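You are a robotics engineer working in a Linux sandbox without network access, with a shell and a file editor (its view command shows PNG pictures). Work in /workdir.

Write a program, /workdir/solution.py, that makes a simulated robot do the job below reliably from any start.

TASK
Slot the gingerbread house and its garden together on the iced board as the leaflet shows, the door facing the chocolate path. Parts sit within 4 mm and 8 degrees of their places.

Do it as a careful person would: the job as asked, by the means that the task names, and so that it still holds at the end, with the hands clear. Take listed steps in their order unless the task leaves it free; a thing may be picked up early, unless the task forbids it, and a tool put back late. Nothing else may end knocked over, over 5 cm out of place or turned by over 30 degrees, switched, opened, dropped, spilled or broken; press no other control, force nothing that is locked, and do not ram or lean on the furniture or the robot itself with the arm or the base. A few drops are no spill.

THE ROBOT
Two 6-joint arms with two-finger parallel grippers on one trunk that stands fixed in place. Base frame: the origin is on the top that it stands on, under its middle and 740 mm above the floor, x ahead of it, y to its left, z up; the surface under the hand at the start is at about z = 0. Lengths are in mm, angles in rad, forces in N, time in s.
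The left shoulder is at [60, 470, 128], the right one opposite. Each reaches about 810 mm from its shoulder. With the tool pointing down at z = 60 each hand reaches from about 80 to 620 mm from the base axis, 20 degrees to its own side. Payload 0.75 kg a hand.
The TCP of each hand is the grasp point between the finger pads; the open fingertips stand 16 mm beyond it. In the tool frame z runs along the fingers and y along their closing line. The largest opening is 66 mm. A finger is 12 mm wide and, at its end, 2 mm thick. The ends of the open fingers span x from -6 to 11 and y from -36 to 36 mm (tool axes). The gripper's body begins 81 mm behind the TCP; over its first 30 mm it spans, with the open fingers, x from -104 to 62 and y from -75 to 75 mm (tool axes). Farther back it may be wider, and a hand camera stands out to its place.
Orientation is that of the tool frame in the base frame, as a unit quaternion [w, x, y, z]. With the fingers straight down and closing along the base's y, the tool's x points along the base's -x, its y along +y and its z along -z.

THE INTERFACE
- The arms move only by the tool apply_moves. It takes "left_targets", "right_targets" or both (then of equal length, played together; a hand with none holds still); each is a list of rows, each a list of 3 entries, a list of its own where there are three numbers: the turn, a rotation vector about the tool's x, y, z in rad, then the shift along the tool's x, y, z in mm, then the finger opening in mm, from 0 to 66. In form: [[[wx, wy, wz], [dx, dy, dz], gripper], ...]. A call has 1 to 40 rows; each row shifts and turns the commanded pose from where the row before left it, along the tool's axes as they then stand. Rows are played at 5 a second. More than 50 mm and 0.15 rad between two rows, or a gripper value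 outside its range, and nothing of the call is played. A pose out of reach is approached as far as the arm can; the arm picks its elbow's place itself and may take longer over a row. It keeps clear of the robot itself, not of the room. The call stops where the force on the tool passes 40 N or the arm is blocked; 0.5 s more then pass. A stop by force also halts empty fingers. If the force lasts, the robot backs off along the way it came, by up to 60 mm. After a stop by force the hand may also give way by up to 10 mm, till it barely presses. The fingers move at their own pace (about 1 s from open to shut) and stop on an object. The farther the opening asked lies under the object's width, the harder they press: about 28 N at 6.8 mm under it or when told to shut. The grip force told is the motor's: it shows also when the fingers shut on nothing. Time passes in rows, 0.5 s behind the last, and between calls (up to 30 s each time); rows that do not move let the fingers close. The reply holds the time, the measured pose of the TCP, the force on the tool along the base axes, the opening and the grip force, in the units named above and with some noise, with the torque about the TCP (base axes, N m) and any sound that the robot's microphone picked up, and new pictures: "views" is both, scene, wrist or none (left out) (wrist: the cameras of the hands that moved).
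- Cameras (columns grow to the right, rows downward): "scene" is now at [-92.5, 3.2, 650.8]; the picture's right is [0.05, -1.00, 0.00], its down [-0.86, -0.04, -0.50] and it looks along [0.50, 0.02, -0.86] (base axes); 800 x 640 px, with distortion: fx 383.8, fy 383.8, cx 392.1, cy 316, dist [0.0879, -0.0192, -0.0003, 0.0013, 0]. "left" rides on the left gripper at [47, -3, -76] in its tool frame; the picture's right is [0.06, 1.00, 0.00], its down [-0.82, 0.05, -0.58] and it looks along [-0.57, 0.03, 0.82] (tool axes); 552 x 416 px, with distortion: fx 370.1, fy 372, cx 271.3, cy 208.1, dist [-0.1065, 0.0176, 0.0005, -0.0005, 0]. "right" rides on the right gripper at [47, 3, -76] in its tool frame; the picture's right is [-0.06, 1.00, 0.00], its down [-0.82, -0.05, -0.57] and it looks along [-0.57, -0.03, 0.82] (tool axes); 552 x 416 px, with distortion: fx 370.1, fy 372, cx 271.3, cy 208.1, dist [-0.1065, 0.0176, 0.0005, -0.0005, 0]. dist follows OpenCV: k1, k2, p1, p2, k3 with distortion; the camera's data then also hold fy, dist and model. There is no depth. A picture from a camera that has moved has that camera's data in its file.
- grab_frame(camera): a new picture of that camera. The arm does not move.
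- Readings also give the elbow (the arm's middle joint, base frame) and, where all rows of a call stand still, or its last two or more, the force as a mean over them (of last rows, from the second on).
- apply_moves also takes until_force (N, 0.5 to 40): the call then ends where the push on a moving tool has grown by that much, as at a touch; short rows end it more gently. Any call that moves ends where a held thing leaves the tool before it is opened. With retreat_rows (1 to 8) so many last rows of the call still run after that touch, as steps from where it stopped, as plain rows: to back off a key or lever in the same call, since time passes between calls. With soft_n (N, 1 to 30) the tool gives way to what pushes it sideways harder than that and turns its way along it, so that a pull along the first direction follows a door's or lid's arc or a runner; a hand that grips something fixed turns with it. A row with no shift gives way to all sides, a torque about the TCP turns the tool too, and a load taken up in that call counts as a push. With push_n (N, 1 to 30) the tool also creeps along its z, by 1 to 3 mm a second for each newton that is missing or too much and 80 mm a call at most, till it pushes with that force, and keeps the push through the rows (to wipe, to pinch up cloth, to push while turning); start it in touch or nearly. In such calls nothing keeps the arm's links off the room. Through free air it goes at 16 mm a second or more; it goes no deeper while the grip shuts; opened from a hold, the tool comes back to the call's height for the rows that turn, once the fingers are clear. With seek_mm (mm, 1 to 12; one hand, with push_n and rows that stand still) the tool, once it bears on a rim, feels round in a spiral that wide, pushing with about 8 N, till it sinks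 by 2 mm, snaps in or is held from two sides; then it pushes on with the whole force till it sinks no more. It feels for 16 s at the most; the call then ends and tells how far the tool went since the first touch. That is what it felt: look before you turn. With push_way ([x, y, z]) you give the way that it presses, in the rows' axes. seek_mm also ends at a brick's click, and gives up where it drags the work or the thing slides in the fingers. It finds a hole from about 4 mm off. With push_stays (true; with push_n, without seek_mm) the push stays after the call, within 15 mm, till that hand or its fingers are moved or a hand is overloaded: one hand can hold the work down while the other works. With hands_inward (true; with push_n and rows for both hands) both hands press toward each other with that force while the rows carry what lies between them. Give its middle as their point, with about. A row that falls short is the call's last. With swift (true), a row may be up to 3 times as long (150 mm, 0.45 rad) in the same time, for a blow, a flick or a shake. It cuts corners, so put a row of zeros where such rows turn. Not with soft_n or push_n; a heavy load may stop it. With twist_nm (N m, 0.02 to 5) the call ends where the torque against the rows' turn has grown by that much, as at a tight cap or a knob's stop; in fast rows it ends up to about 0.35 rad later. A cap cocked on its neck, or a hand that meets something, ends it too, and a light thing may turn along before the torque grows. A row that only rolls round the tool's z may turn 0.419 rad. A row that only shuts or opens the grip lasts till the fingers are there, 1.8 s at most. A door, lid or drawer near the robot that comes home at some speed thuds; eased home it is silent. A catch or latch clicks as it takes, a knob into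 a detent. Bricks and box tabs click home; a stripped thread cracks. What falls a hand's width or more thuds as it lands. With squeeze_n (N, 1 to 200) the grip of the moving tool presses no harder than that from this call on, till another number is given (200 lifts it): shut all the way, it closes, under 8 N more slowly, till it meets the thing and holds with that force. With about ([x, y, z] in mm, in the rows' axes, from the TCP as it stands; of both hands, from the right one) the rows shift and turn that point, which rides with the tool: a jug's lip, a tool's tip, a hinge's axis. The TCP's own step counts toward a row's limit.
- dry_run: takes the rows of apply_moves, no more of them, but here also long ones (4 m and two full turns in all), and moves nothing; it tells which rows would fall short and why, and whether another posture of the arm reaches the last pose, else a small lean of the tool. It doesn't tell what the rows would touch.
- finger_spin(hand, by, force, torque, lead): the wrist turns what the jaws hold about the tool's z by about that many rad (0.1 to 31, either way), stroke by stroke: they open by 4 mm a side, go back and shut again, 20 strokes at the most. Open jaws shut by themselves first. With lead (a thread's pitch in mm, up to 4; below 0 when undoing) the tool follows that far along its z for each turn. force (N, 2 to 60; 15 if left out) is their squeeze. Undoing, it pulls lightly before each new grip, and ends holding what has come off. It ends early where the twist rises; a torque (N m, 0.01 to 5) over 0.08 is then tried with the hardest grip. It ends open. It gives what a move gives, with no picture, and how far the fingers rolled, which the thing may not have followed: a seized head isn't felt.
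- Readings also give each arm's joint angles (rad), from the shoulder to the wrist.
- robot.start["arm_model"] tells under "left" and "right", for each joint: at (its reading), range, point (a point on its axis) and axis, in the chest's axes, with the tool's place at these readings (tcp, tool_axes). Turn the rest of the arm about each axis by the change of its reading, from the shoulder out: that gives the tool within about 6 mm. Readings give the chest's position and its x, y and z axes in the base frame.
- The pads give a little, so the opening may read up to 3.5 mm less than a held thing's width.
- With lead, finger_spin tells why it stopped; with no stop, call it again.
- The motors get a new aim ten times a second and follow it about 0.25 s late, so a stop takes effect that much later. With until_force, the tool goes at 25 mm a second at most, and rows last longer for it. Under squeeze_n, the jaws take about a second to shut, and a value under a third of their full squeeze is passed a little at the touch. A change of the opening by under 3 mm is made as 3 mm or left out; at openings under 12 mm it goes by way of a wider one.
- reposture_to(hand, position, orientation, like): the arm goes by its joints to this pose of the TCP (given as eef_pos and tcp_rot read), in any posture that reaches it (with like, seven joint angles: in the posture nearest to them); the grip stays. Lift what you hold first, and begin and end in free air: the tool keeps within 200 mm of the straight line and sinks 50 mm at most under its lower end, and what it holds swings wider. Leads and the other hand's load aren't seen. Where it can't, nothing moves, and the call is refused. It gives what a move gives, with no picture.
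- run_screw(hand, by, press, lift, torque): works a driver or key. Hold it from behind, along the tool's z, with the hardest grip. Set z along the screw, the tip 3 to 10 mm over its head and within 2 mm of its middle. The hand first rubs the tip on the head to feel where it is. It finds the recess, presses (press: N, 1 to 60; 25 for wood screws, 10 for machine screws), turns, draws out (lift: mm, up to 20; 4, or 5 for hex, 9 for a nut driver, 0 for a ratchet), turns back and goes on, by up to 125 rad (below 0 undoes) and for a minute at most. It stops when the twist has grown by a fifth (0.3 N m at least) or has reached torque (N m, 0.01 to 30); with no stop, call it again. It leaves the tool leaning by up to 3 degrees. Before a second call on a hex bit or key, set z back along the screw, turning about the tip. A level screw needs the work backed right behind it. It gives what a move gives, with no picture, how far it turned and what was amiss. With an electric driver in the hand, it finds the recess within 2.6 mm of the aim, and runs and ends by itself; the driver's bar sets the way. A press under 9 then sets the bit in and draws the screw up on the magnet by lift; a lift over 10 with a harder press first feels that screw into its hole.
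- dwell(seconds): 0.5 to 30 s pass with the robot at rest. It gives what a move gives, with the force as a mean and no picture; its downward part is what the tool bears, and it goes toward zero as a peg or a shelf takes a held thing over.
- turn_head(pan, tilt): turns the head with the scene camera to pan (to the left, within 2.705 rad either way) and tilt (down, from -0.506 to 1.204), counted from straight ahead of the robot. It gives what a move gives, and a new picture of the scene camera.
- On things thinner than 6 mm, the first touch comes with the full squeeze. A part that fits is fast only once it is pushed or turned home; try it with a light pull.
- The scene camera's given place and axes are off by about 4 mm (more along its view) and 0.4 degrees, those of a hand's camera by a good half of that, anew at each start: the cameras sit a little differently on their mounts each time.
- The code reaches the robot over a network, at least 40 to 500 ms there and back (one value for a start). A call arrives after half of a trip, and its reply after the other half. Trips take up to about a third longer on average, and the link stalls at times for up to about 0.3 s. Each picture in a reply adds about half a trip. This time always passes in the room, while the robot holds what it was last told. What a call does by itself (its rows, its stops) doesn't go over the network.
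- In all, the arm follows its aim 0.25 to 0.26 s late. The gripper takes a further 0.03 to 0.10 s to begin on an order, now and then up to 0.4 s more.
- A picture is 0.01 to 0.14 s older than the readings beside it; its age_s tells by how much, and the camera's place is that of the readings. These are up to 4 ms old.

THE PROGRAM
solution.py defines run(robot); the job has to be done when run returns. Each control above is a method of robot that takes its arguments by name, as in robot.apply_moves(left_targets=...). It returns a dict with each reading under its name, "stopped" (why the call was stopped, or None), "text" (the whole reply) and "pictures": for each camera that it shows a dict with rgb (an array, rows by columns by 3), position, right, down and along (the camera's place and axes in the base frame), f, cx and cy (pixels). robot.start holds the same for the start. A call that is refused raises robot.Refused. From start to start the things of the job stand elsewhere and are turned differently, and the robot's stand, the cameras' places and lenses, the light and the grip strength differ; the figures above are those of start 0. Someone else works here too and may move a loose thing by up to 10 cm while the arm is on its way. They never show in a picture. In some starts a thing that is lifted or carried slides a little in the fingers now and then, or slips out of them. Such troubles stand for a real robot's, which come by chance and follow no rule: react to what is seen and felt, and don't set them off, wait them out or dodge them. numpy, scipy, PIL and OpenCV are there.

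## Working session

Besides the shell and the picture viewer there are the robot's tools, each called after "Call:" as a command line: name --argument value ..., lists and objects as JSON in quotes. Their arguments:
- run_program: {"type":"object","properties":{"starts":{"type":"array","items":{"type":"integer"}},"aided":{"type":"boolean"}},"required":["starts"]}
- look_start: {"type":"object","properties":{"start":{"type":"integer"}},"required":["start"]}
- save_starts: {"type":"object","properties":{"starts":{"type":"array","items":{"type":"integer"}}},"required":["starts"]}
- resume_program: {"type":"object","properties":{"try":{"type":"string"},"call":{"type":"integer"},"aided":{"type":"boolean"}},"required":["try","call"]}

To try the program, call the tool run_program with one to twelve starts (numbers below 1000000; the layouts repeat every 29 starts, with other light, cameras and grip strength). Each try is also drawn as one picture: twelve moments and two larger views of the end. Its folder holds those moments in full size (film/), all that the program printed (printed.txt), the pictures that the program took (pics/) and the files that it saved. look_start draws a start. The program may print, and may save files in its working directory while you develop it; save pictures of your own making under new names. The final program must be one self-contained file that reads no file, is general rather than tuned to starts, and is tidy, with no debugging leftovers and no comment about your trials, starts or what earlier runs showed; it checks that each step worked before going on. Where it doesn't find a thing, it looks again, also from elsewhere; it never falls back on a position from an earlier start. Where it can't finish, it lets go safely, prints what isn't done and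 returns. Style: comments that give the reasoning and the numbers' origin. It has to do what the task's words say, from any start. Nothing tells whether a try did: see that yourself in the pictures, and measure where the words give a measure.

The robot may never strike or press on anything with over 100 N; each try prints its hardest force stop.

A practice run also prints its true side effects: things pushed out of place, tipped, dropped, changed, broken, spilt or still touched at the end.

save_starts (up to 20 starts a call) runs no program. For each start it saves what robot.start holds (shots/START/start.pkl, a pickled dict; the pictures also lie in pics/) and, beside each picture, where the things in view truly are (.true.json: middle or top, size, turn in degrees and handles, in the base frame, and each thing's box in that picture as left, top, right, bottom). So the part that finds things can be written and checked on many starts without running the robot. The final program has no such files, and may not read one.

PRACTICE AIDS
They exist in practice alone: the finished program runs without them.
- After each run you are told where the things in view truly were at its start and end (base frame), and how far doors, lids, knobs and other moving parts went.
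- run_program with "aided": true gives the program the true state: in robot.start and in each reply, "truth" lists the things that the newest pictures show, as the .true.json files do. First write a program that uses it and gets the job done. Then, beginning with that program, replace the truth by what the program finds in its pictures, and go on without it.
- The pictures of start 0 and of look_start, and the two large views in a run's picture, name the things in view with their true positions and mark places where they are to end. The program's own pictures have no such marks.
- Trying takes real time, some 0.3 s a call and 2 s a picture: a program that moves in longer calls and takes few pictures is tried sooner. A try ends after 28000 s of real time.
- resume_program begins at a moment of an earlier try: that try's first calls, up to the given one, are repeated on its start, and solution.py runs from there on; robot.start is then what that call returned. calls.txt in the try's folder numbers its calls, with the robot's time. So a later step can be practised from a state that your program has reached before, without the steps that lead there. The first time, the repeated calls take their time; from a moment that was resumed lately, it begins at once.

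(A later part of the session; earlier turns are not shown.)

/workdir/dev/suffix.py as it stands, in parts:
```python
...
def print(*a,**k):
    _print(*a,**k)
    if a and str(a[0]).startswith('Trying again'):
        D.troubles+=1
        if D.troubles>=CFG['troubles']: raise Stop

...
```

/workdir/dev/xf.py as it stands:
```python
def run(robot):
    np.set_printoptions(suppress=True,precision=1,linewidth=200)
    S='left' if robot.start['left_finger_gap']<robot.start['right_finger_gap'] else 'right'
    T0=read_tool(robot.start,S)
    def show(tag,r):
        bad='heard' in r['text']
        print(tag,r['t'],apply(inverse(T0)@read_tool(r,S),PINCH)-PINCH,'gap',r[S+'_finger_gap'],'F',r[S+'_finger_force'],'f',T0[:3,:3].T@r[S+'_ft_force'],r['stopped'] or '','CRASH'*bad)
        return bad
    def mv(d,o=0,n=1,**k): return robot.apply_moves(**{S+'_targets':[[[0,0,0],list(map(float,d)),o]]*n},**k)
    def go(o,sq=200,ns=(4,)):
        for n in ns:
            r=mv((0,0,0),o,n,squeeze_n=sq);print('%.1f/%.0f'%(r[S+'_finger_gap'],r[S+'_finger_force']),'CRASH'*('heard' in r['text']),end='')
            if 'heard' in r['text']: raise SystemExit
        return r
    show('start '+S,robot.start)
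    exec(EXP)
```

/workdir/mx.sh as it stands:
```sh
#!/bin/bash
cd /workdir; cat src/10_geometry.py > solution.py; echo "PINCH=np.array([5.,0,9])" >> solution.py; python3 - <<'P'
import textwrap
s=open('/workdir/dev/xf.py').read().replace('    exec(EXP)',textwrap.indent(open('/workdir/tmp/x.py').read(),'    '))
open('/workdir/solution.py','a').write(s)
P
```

Call:
resume_program --try "022_start21" --call 90

```text
start 21: the program ran to its end; ended at 796 s after 288 calls; force stops 0; side effects: gb wall is still touched; picture: runs/046_start21/film.png
truly, at the start (base frame, mm): iced house board middle [314.0, 43.0, 13.0], turned -89.0 degrees; gingerbread side wall middle [320.0, 396.0, 54.0], turned -84.0 degrees; door gable middle [370.0, 402.0, 67.0], turned -84.0 degrees; gingerbread roof panel middle [265.0, -325.0, 32.0], turned 0.0 degrees; biscuit tree middle [433.0, 288.0, 56.0], turned -84.0 degrees; biscuit fence middle [415.0, -197.0, 33.0], turned -90.0 degrees; lollipop middle [310.0, -169.0, 45.0], turned -90.0 degrees; gingerbread side wall middle [270.0, 391.0, 54.0], turned -84.0 degrees; window gable middle [419.0, 408.0, 67.0], turned -84.0 degrees; gingerbread roof panel middle [385.0, -325.0, 32.0], turned 0.0 degrees; biscuit tree middle [383.0, 283.0, 56.0], turned -84.0 degrees; biscuit fence middle [365.0, -197.0, 33.0], turned -90.0 degrees; lollipop middle [310.0, -222.0, 45.0], turned -90.0 degrees; gingerbread chimney middle [245.0, -195.0, 41.0], turned -90.0 degrees; gingerbread man middle [333.0, 277.0, 54.0], turned -84.0 degrees; biscuit snowman middle [284.0, 272.0, 54.0], turned -84.0 degrees
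truly, at the end (base frame, mm): iced house board middle [314.0, 43.0, 13.0], turned -89.0 degrees; gingerbread side wall middle [320.0, 396.0, 54.0], turned -84.0 degrees; door gable middle [369.0, 402.0, 67.0], turned -84.0 degrees; gingerbread roof panel middle [265.0, -325.0, 32.0], turned 0.0 degrees; biscuit tree middle [433.0, 288.0, 56.0], turned -84.0 degrees; biscuit fence middle [415.0, -197.0, 33.0], turned -90.0 degrees; lollipop middle [310.0, -169.0, 45.0], turned -90.0 degrees; gingerbread side wall middle [270.0, 391.0, 54.0], turned -83.0 degrees; window gable middle [419.0, 408.0, 67.0], turned -84.0 degrees; gingerbread roof panel middle [385.0, -325.0, 32.0], turned 0.0 degrees; biscuit tree middle [383.0, 283.0, 56.0], turned -84.0 degrees; biscuit fence middle [365.0, -197.0, 33.0], turned -90.0 degrees; lollipop middle [310.0, -222.0, 45.0], turned -90.0 degrees; gingerbread chimney middle [245.0, -195.0, 41.0], turned -90.0 degrees; gingerbread man middle [333.0, 277.0, 54.0], turned -84.0 degrees; biscuit snowman middle [284.0, 271.0, 54.0], turned -84.0 degrees
start left 273.9 [-0.  0. -0.] gap 24.5 F 0.1 f [ 0.9  0.7 -4.6]  
1 6.5: 12.2>6.8/17(2.0) 7.1/18| 12.9>7.5/5(1.3) 7.5/4| 14.6>10.9/1(2.2) 7.8/2| 15.6>7.5/5(1.2) 7.5/5| 16.7>7.8/2(1.2) 7.8/2| 16.7>7.5/5(1.3) 7.5/5| 
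1 5.5: 11.6>7.8/3(1.6) 7.8/2| 12.6>7.1/19(2.0) 7.1/18| 13.9>6.8/18(2.0) 6.8/18| 15.0>6.8/18(2.0) 6.8/17| 16.0>6.8/18(2.0) 7.8/2| 16.7>10.2/1(2.2) 7.8/2| 
1 4.5: 11.9>13.9/0(1.8) 8.2/0| 13.3>6.8/18(2.0) 7.1/18| 13.9>14.3/0(1.7) 10.5/0| 15.0>7.8/3(1.8) 7.8/3| 16.7>6.8/18(2.0) 6.8/17| 16.7>14.3/0(1.8) 7.8/3| 
1 3.5: 11.6>8.5/0(2.4) 7.8/2| 12.6>6.8/18(2.0) 7.8/2| 13.6>7.8/1(2.0) 7.8/0| 15.6>7.8/1(2.0) 7.8/1| 16.7>7.8/0(2.0) 11.9/0| 16.7>7.8/2(2.0) 7.8/1| 
2 6.5: 11.9>7.5/4(1.6) 7.5/5| 13.3>11.6/0(2.4) 7.8/1| 13.6>7.8/2(2.2) 7.8/2| 15.6>7.8/1(2.4) 7.8/1| 16.7>7.5/5(1.8) 7.5/5| 17.3>7.8/1(2.4) 7.8/2| 
2 5.5: 11.9>7.1/18(1.9) 7.5/2| 12.6>7.8/1(2.3) 7.8/1| 13.9>7.8/1(2.4) 7.8/2| 15.6>11.2/1(2.6) 10.5/0| 16.7>7.8/1(2.4) 7.8/1| 16.7>7.8/1(2.1) 7.8/1| 
2 4.5: 11.9>6.8/18(2.2) 7.8/1| 12.9>6.8/18(2.2) 7.8/0| 13.9>7.8/1(2.2) 7.8/1| 15.0>7.8/0(2.1) 7.5/2| 16.7>7.8/1(2.4) 7.8/1| 16.7>7.8/0(2.1) 7.8/0| 
2 3.5: 11.9>7.8/1(2.2) 7.8/1| 12.6>7.8/2(2.4) 7.8/1| 13.6>7.8/1(2.3) 7.8/1| 15.6>7.8/1(2.4) 7.8/2| 16.7>7.8/2(2.4) 7.8/1| 16.7>7.8/1(2.3) 7.8/1| 
3 6.5: 11.6>7.8/1(2.5) 7.8/1| 12.9>7.5/5(1.6) 7.5/5| 14.3>7.8/1(2.4) 7.8/0| 15.6>7.8/1(2.4) 7.8/0| 16.7>7.5/5(1.6) 7.5/5| 17.3>7.8/1(2.4) 7.8/1| 
3 5.5: 11.6>7.8/1(2.0) 7.8/1| 12.6>7.8/1(2.4) 7.8/1| 13.6>7.8/1(2.4) 7.8/1| 15.6>7.8/1(2.4) 7.8/1| 16.7>7.8/1(2.2) 7.8/1| 16.7>7.8/1(2.4) 7.8/0| 
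3 4.5: 11.6>7.8/2(2.8) 7.8/1| 12.6>7.8/1(2.4) 7.8/1| 13.6>7.8/1(2.4) 7.8/1| 15.6>7.8/1(2.4) 7.8/1| 16.7>7.8/1(2.3) 7.8/1| 16.7>7.8/1(2.4) 7.8/1| 
3 3.5: 11.6>7.8/2(2.4) 7.8/1| 12.6>7.8/1(2.2) 7.8/1| 13.6>7.8/2(2.3) 7.8/1| 15.6>7.8/1(2.4) 7.8/1| 16.7>7.8/1(2.2) 7.8/1| 16.7>7.8/1(2.5) 7.8/1|
```

```bash
cd /workdir && cat > tmp/x.py <<'E'
try:
  for o in (2,2.4,2,2.4,2.7,2.9):
    print(o,end=': ')
    for k in range(12):
        a=mv((0,0,0),13+k*1.1,3,squeeze_n=200);print('%.1f>'%a[S+'_finger_gap'],end='');r=go(o,200,(1,));print('(%.1f)'%(r['t']-a['t']),end='| ')
    print()
except SystemExit: pass
E
./mx.sh
```

```text
(no output)
```

Call:
resume_program --try "031_start0" --call 272

```text
start 0: the program ran to its end; ended at 577 s after 2 calls; force stops 0; side effects: gb fence broken; picture: runs/047_start0/film.png
truly, at the start (base frame, mm): iced house board middle [325.0, 35.0, 13.0], turned -90.0 degrees; gingerbread side wall middle [299.0, 388.0, 54.0], turned -80.0 degrees; door gable middle [348.0, 396.0, 67.0], turned -80.0 degrees; gingerbread roof panel middle [265.0, -364.0, 32.0], turned 7.0 degrees; biscuit tree middle [418.0, 286.0, 56.0], turned -80.0 degrees; biscuit fence middle [399.0, -218.0, 33.0], turned -83.0 degrees; lollipop middle [267.0, -155.0, 5.0], turned 137.0 degrees; gingerbread side wall middle [250.0, 379.0, 54.0], turned -80.0 degrees; window gable middle [398.0, 405.0, 67.0], turned -80.0 degrees; gingerbread roof panel middle [384.0, -349.0, 32.0], turned 7.0 degrees; biscuit tree middle [369.0, 278.0, 56.0], turned -80.0 degrees; biscuit fence middle [349.0, -224.0, 33.0], turned -83.0 degrees; lollipop middle [390.0, -118.0, 31.0], turned 138.0 degrees; gingerbread chimney middle [295.0, -227.0,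 41.0], turned -94.0 degrees; gingerbread man middle [319.0, 269.0, 54.0], turned -80.0 degrees; biscuit snowman middle [270.0, 261.0, 54.0], turned -80.0 degrees
truly, at the end (base frame, mm): iced house board middle [325.0, 35.0, 13.0], turned -90.0 degrees; gingerbread side wall middle [299.0, 388.0, 54.0], turned -80.0 degrees; door gable middle [348.0, 396.0, 67.0], turned -80.0 degrees; gingerbread roof panel middle [265.0, -364.0, 32.0], turned 7.0 degrees; biscuit tree middle [418.0, 286.0, 56.0], turned -80.0 degrees; biscuit fence middle [-14650.0, 4050.0, -60715.0], turned -83.0 degrees; lollipop middle [250.0, 2.0, 51.0], turned -91.0 degrees; gingerbread side wall middle [250.0, 379.0, 54.0], turned -80.0 degrees; window gable middle [398.0, 405.0, 67.0], turned -80.0 degrees; gingerbread roof panel middle [384.0, -349.0, 32.0], turned 7.0 degrees; biscuit tree middle [369.0, 278.0, 56.0], turned -80.0 degrees; biscuit fence middle [349.0, -224.0, 33.0], turned -83.0 degrees; lollipop middle [250.0, 71.0, 51.0], turned -89.0 degrees; gingerbread chimney middle [295.0, -227.0, 41.0], turned -94.0 degrees; gingerbread man middle [319.0, 269.0, 54.0], turned -80.0 degrees; biscuit snowman middle [270.0, 261.0, 54.0], turned -80.0 degrees
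start right 574.5 [0. 0. 0.] gap 26.4 F 0.1 f [-1.3 -4.3 -1. ]  
2: 13.4>2.0/0 CRASH
```

```bash
cd /workdir && cat > tmp/x.py <<'E'
G=lambda r:'%.1f/%.0f'%(r[S+'_finger_gap'],r[S+'_finger_force'])
j=0;n=0
for o,sq in ((0,4),(0,6),(0,7.9),(0,10),(4.5,7.9),(4.5,200)):
    print(o,sq,end=': ')
    for k in range(7):
        while True:
            j+=1;a=mv((0,0,0),13+j*.77%6,3,squeeze_n=200);b=mv((0,0,0),7.4,4,squeeze_n=6);c=robot.dwell(seconds=1)
            if c[S+'_finger_force']>1.8: break
        d=mv((0,0,.6*(-1)**k),o,1,squeeze_n=sq);e=robot.dwell(seconds=.5);f=robot.dwell(seconds=1.5)
        print('%s>%s(%.1f) %s %s'%(G(c),G(d),d['t']-c['t'],G(e),G(f)),end='| ')
        if 'heard' in d['text']+e['text']+f['text']: print('CRASH');return
    print(j)
E
./mx.sh
```

```text
(no output)
```

Call:
resume_program --try "022_start21" --call 90

```text
start 21: the program ran to its end; ended at 837 s after 351 calls; force stops 0; side effects: gb wall is still touched; picture: runs/048_start21/film.png
truly, at the start (base frame, mm): iced house board middle [314.0, 43.0, 13.0], turned -89.0 degrees; gingerbread side wall middle [320.0, 396.0, 54.0], turned -84.0 degrees; door gable middle [370.0, 402.0, 67.0], turned -84.0 degrees; gingerbread roof panel middle [265.0, -325.0, 32.0], turned 0.0 degrees; biscuit tree middle [433.0, 288.0, 56.0], turned -84.0 degrees; biscuit fence middle [415.0, -197.0, 33.0], turned -90.0 degrees; lollipop middle [310.0, -169.0, 45.0], turned -90.0 degrees; gingerbread side wall middle [270.0, 391.0, 54.0], turned -84.0 degrees; window gable middle [419.0, 408.0, 67.0], turned -84.0 degrees; gingerbread roof panel middle [385.0, -325.0, 32.0], turned 0.0 degrees; biscuit tree middle [383.0, 283.0, 56.0], turned -84.0 degrees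; biscuit fence middle [365.0, -197.0, 33.0], turned -90.0 degrees; lollipop middle [310.0, -222.0, 45.0], turned -90.0 degrees; gingerbread chimney middle [245.0, -195.0, 41.0], turned -90.0 degrees; gingerbread man middle [333.0, 277.0, 54.0], turned -84.0 degrees; biscuit snowman middle [284.0, 272.0, 54.0], turned -84.0 degrees
truly, at the end (base frame, mm): iced house board middle [314.0, 43.0, 13.0], turned -89.0 degrees; gingerbread side wall middle [320.0, 396.0, 54.0], turned -84.0 degrees; door gable middle [370.0, 402.0, 67.0], turned -84.0 degrees; gingerbread roof panel middle [265.0, -325.0, 32.0], turned 0.0 degrees; biscuit tree middle [433.0, 288.0, 56.0], turned -84.0 degrees; biscuit fence middle [415.0, -197.0, 33.0], turned -90.0 degrees; lollipop middle [310.0, -169.0, 45.0], turned -90.0 degrees; gingerbread side wall middle [272.0, 390.0, 54.0], turned -83.0 degrees; window gable middle [419.0, 408.0, 67.0], turned -84.0 degrees; gingerbread roof panel middle [385.0, -325.0, 32.0], turned 0.0 degrees; biscuit tree middle [383.0, 283.0, 56.0], turned -84.0 degrees; biscuit fence middle [365.0, -197.0, 33.0], turned -90.0 degrees; lollipop middle [310.0, -222.0, 45.0], turned -90.0 degrees; gingerbread chimney middle [245.0, -195.0, 41.0], turned -90.0 degrees; gingerbread man middle [333.0, 277.0, 54.0], turned -84.0 degrees; biscuit snowman middle [284.0, 272.0, 54.0], turned -84.0 degrees
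start left 273.9 [-0.  0. -0.] gap 24.5 F 0.1 f [ 0.9  0.7 -4.6]  
0 4: 7.8/3>7.8/3(0.8) 7.8/2 7.8/4| 7.8/2>6.8/18(1.0) 6.8/18 6.8/18| 7.8/3>7.8/2(0.8) 7.8/3 7.8/3| 7.5/4>7.5/5(0.8) 7.5/4 7.5/4| 7.8/2>6.8/18(1.1) 6.8/18 6.8/18| 7.5/4>7.5/5(0.8) 7.5/4 7.5/5| 7.5/4>7.5/4(0.8) 7.5/4 7.5/4| 13
0 6: 7.8/3>6.8/19(0.8) 6.8/19 6.8/19| 7.5/5>7.5/5(0.9) 7.5/5 7.5/4| 7.5/4>7.5/4(0.8) 7.5/5 7.5/4| 7.5/4>7.5/4(0.8) 7.5/4 7.5/4| 7.8/2>6.8/18(1.1) 6.8/18 6.8/18| 7.8/3>6.8/19(1.0) 6.8/18 6.8/18| 7.8/2>6.8/18(0.8) 6.8/18 6.8/18| 27
0 7.9: 7.5/5>6.8/20(1.4) 6.8/20 6.8/19| 6.8/17>6.8/14(1.0) 6.8/14 6.8/14| 7.5/4>6.8/19(1.0) 6.8/19 6.8/19| 7.5/5>6.8/20(1.3) 6.8/19 6.8/19| 7.5/4>6.8/19(1.0) 6.8/19 6.8/20| 7.8/2>6.8/18(1.0) 6.8/18 6.8/17| 7.5/5>7.1/12(1.0) 7.1/12 7.1/12| 39
0 10: 7.5/4>6.8/19(1.1) 6.8/19 6.8/19| 7.1/14>7.1/13(0.8) 7.1/13 7.1/13| 7.5/3>6.8/19(1.0) 6.8/19 6.8/19| 7.5/4>6.8/19(0.9) 6.8/19 6.8/19| 7.5/4>6.8/19(0.9) 6.8/20 6.8/19| 7.5/4>6.8/19(1.1) 6.8/19 6.8/19| 6.8/18>6.8/16(1.2) 6.8/15 6.8/15| 51
4.5 7.9: 7.5/4>6.8/20(1.3) 6.8/20 6.8/19| 7.8/2>6.8/18(1.0) 6.8/19 6.8/18| 7.8/3>6.8/19(1.1) 6.8/19 6.8/19| 7.5/4>6.8/19(1.1) 6.8/19 6.8/19| 7.5/3>6.8/19(0.9) 6.8/19 6.8/18| 7.5/4>6.8/19(0.9) 6.8/19 6.8/19| 7.1/18>6.8/17(0.9) 6.8/18 6.8/18| 62
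4.5 200: 7.8/2>6.8/18(0.9) 6.8/18 6.8/18| 7.5/2>6.8/19(0.9) 6.8/19 6.8/18| 7.5/3>6.8/19(1.0) 6.8/19 6.8/20| 7.5/4>6.8/20(1.0) 6.8/19 6.8/19| 7.5/4>6.8/19(0.9) 6.8/19 6.8/19| 7.5/4>6.8/19(1.0) 6.8/19 6.8/19| 7.5/4>6.8/19(1.0) 6.8/19 6.8/19| 75
```

```bash
cd /workdir && cat > tmp/x.py <<'E'
G=lambda r:'%.1f/%.0f'%(r[S+'_finger_gap'],r[S+'_finger_force'])
j=0
for sq in (7.9,7,8.5,10):
    out=[]
    for k in range(44):
        j+=1
        if k%11==0: mv((0,0,0),66 if k%22 else 30,3,squeeze_n=sq)
        mv((0,0,0),24+j*.37%3,1,squeeze_n=sq);a=mv((0,0,0),10+k%11*.9,3,squeeze_n=200);a=robot.dwell(seconds=.5)
        d=mv((0,0,0),0,1,squeeze_n=sq);f=robot.dwell(seconds=1)
        out.append((a[S+'_finger_gap'],d[S+'_finger_force'],f[S+'_finger_force'],d['t']-a['t']))
        if 'heard' in d['text']+f['text']: print('CRASH',out[-1]);break
    print(sq,end=': ');last=None
    for s,f1,f2,t in sorted(out):
        if s!=last: print('| %.1f>'%s,end='');last=s
        print('%.0f'%f2 if abs(f1-f2)<2 else '%.0f:%.0f'%(f1,f2),end=',' if t<1.6 else '*,')
    print()
E
./mx.sh
```

```text
(no output)
```

Call:
resume_program --try "022_start21" --call 90

```text
start 21: the program ran to its end; ended at 1477 s after 896 calls; force stops 0; side effects: gb wall is still touched; picture: runs/049_start21/film.png
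truly, at the start (base frame, mm): iced house board middle [314.0, 43.0, 13.0], turned -89.0 degrees; gingerbread side wall middle [320.0, 396.0, 54.0], turned -84.0 degrees; door gable middle [370.0, 402.0, 67.0], turned -84.0 degrees; gingerbread roof panel middle [265.0, -325.0, 32.0], turned 0.0 degrees; biscuit tree middle [433.0, 288.0, 56.0], turned -84.0 degrees; biscuit fence middle [415.0, -197.0, 33.0], turned -90.0 degrees; lollipop middle [310.0, -169.0, 45.0], turned -90.0 degrees; gingerbread side wall middle [270.0, 391.0, 54.0], turned -84.0 degrees; window gable middle [419.0, 408.0, 67.0], turned -84.0 degrees; gingerbread roof panel middle [385.0, -325.0, 32.0], turned 0.0 degrees; biscuit tree middle [383.0, 283.0, 56.0], turned -84.0 degrees; biscuit fence middle [365.0, -197.0, 33.0], turned -90.0 degrees; lollipop middle [310.0, -222.0, 45.0], turned -90.0 degrees; gingerbread chimney middle [245.0, -195.0, 41.0], turned -90.0 degrees; gingerbread man middle [333.0, 277.0, 54.0], turned -84.0 degrees; biscuit snowman middle [284.0, 272.0, 54.0], turned -84.0 degrees
truly, at the end (base frame, mm): iced house board middle [314.0, 43.0, 13.0], turned -89.0 degrees; gingerbread side wall middle [320.0, 396.0, 54.0], turned -84.0 degrees; door gable middle [369.0, 402.0, 67.0], turned -84.0 degrees; gingerbread roof panel middle [265.0, -325.0, 32.0], turned 0.0 degrees; biscuit tree middle [433.0, 288.0, 56.0], turned -84.0 degrees; biscuit fence middle [415.0, -197.0, 33.0], turned -90.0 degrees; lollipop middle [310.0, -169.0, 45.0], turned -90.0 degrees; gingerbread side wall middle [270.0, 390.0, 54.0], turned -83.0 degrees; window gable middle [419.0, 407.0, 67.0], turned -84.0 degrees; gingerbread roof panel middle [385.0, -325.0, 32.0],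 turned 0.0 degrees; biscuit tree middle [383.0, 283.0, 56.0], turned -84.0 degrees; biscuit fence middle [365.0, -197.0, 33.0], turned -90.0 degrees; lollipop middle [310.0, -222.0, 45.0], turned -90.0 degrees; gingerbread chimney middle [245.0, -195.0, 41.0], turned -90.0 degrees; gingerbread man middle [333.0, 277.0, 54.0], turned -84.0 degrees; biscuit snowman middle [284.0, 271.0, 54.0], turned -84.0 degrees
start left 273.9 [-0.  0. -0.] gap 24.5 F 0.1 f [ 0.9  0.7 -4.6]  
7.9: | 9.5>11,| 9.9>9,| 10.2>7,| 10.5>7,7,| 11.2>18,18,18,| 11.6>15,17,18,| 11.9>15,| 12.9>8,8,11,20,| 13.3>7,7,20,| 13.6>18,| 14.3>18,18,| 14.6>18,18,| 15.6>8,8,11,18,| 16.0>7,| 16.3>6,8,| 16.7>19,| 17.3>17,18*,17,| 17.7>16,17,18,17*,17*,| 18.7>8,9,9*,20,
7: | 9.2>12,| 9.9>8,8,8,| 10.9>18,| 11.2>18,18,18,| 11.6>17,18,18,| 11.9>17,| 12.9>8,10,9,10,| 13.3>7,7,8,17,| 14.3>10,18,18,| 15.0>16,18,| 15.6>8,8,10,10,| 16.0>6,7,| 16.3>18,| 16.7>5,| 17.3>10,17,18,| 17.7>18,18*,| 18.0>9,| 18.4>12*,| 18.7>9*,18*,| 19.0>7*,7,
8.5: | 9.2>12,| 9.9>9,| 10.2>7,7,| 10.9>18,| 11.2>18,18,18,| 11.6>17,18,18,18,| 12.6>10,| 12.9>8,10,10,| 13.3>7,7,19,| 13.9>18,| 14.3>18,18,| 14.6>13,17,| 15.0>16,| 15.6>8,10,20,| 16.0>18,| 16.3>20,| 16.7>15,18,18,19,| 17.7>12,16,18,17*,17*,| 18.0>17,| 18.7>8*,9,9,| 19.0>18,
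10: | 9.2>12,| 9.5>11,| 9.9>9,| 10.2>20,| 10.5>19,| 10.9>18,19,| 11.2>19,| 11.6>12,15,18,17,| 12.6>8,11,| 12.9>19,20,| 13.3>20,| 13.6>10,20,| 13.9>20,20,| 14.6>16,19,19,| 15.6>16*,17,17*,18,| 16.7>10,10,10,20,| 17.0>10,20,20,| 17.7>11,11,18,| 18.0>21,20,| 18.7>16,19,19,| 19.0>18*,
```

```bash
cd /workdir && cat > tmp/x.py <<'E'
j=0;out=[];land=[]
try:
  for k in range(70):
    mv((0,0,0),22+k*.37%3,1,squeeze_n=7.9)
    for t in range(12):
        j+=1;a=mv((0,0,0),16,1,squeeze_n=7.9);a=robot.dwell(seconds=.5);s0=a[S+'_finger_gap']
        a=mv((0,0,0),9.9,1);a=robot.dwell(seconds=1);s=a[S+'_finger_gap'];land.append('%.1f>%.1f'%(s0,s)+('/%.0f'%a[S+'_finger_force'])*(a[S+'_finger_force']>1))
        if 'heard' in a['text']: print('CRASH0');raise SystemExit
        if 9.1<s<10.7: break
        mv((0,0,0),20+j*.37%3,1)
    d=mv((0,0,0),0,1);f=robot.dwell(seconds=1)
    out.append((s,d[S+'_finger_force'],f[S+'_finger_force'],d['t']-a['t']))
    if 'heard' in d['text']+f['text']: print('CRASH',out[-1]);break
except SystemExit: pass
print(len(out),j,*land[:50]);last=None
for s,f1,f2,t in sorted(out):
    if s!=last: print('| %.1f>'%s,end='');last=s
    print('%.0f'%f2 if abs(f1-f2)<2 else '%.0f:%.0f'%(f1,f2),end=',' if t<1.6 else '*,')
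E
./mx.sh
```

```text
(no output)
```

Call:
resume_program --try "031_start0" --call 272

```text
start 0: the program ran to its end; ended at 1331 s after 580 calls; force stops 0; side effects: gb fence is still touched; picture: runs/050_start0/film.png
truly, at the start (base frame, mm): iced house board middle [325.0, 35.0, 13.0], turned -90.0 degrees; gingerbread side wall middle [299.0, 388.0, 54.0], turned -80.0 degrees; door gable middle [348.0, 396.0, 67.0], turned -80.0 degrees; gingerbread roof panel middle [265.0, -364.0, 32.0], turned 7.0 degrees; biscuit tree middle [418.0, 286.0, 56.0], turned -80.0 degrees; biscuit fence middle [399.0, -218.0, 33.0], turned -83.0 degrees; lollipop middle [267.0, -155.0, 5.0], turned 137.0 degrees; gingerbread side wall middle [250.0, 379.0, 54.0], turned -80.0 degrees; window gable middle [398.0, 405.0, 67.0], turned -80.0 degrees; gingerbread roof panel middle [384.0, -349.0, 32.0], turned 7.0 degrees; biscuit tree middle [369.0, 278.0, 56.0], turned -80.0 degrees; biscuit fence middle [349.0, -224.0, 33.0], turned -83.0 degrees; lollipop middle [390.0, -118.0, 31.0], turned 138.0 degrees; gingerbread chimney middle [295.0, -227.0, 41.0], turned -94.0 degrees; gingerbread man middle [319.0, 269.0, 54.0], turned -80.0 degrees; biscuit snowman middle [270.0, 261.0, 54.0], turned -80.0 degrees
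truly, at the end (base frame, mm): iced house board middle [325.0, 35.0, 13.0], turned -90.0 degrees; gingerbread side wall middle [299.0, 388.0, 54.0], turned -80.0 degrees; door gable middle [348.0, 396.0, 67.0], turned -80.0 degrees; gingerbread roof panel middle [265.0, -364.0, 32.0], turned 7.0 degrees; biscuit tree middle [418.0, 286.0, 56.0], turned -80.0 degrees; biscuit fence middle [397.0, -219.0, 33.0], turned -82.0 degrees; lollipop middle [250.0, 2.0, 51.0], turned -91.0 degrees; gingerbread side wall middle [250.0, 379.0, 54.0], turned -80.0 degrees; window gable middle [398.0, 405.0, 67.0], turned -80.0 degrees; gingerbread roof panel middle [384.0, -349.0, 32.0], turned 7.0 degrees; biscuit tree middle [369.0, 278.0, 56.0], turned -80.0 degrees; biscuit fence middle [349.0, -224.0, 33.0], turned -83.0 degrees; lollipop middle [250.0, 71.0, 51.0], turned -89.0 degrees; gingerbread chimney middle [295.0, -227.0, 41.0], turned -94.0 degrees; gingerbread man middle [319.0, 269.0, 54.0], turned -80.0 degrees; biscuit snowman middle [270.0, 261.0, 54.0], turned -80.0 degrees
start right 574.5 [0. 0. 0.] gap 26.4 F 0.1 f [-1.3 -4.3 -1. ]  
70 88 17.4>9.6 16.4>10.4 16.6>10.6 17.6>10.0 17.4>10.6 17.6>11.6 16.6>10.6 17.2>9.2 15.2>9.6 16.4>10.4 17.2>11.0 15.0>9.2 16.2>10.2 17.4>11.4 16.4>10.4 17.6>10.0 17.4>9.8 15.6>10.8 14.8>10.6 16.2>10.2 17.0>9.0 16.0>10.0 16.4>10.4 16.4>10.8 16.8>10.8 16.8>10.8 14.8>10.4 16.0>10.0 17.4>10.6 17.6>10.0 15.4>14.0 16.0>10.0 16.8>10.4 16.0>10.0 16.4>10.4 16.4>10.4 16.4>10.6 17.6>10.0 17.4>10.0 15.6>10.4 15.6>10.2 15.4>10.8 16.4>10.4 16.4>10.4 17.2>14.0 15.2>10.0 17.4>10.0 17.4>9.8 15.0>10.6 15.6>10.4
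| 9.2>14,12,13,13,14,| 9.6>11,11,11,12,| 9.8>10,11,| 10.0>10,8,9,9,8,9,9,10,9,10,9,10,10,9,9,10,10,| 10.2>8,8,8,8,8,| 10.4>7,7,7,8,7,7,8,7,7,7,8,7,8,8,8,8,8,8,8,8,8,7,| 10.6>6,6,6,6,6,6,6,6,6,6,6,7,7,6,6,
```

```bash
cd /workdir && cat > solution.py <<'E'
def run(robot):
    def mv(o,n=1,**k): return robot.apply_moves(left_targets=[[[0,0,0],[0,0,0],o]]*n,right_targets=[[[0,0,0],[0,0,0],o]]*n,**k)
    G=lambda r:'%.1f/%.1f %.1f/%.1f'%(r['left_finger_gap'],r['left_finger_force'],r['right_finger_gap'],r['right_finger_force'])
    out=[G(mv(0,8))]
    for k in range(4):
        mv(16+k,3,squeeze_n=7.9);mv(9.8,1);r=robot.dwell(seconds=1);out.append('%.1f %.1f'%(r['left_finger_gap'],r['right_finger_gap']))
    out.append(G(mv(0,8)))
    print(' | '.join(out))
E
cat > tmp/x.py <<'E'
j=0;out=[]
try:
  for k in range(16):
    for t in range(12):
        j+=1;mv((0,0,0),20+j*.37%3,1,squeeze_n=7.9);a=mv((0,0,0),16,1)
        a=mv((0,0,0),9.9,1);a=robot.dwell(seconds=1);s=a[S+'_finger_gap']
        if 9.1<s<10.7: break
    print('%.1f>'%s,end='');go(0,7.9,(1,3));print('|',end='')
  print()
  for o,sq in ((0,12),(0,200)):
    print(o,sq,end=': ')
    for k in range(10):
        mv((0,0,0),18+k*.7,4);r=go(o,sq,(7,))
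    print()
except SystemExit: pass
E
echo
```

```text
(no output)
```

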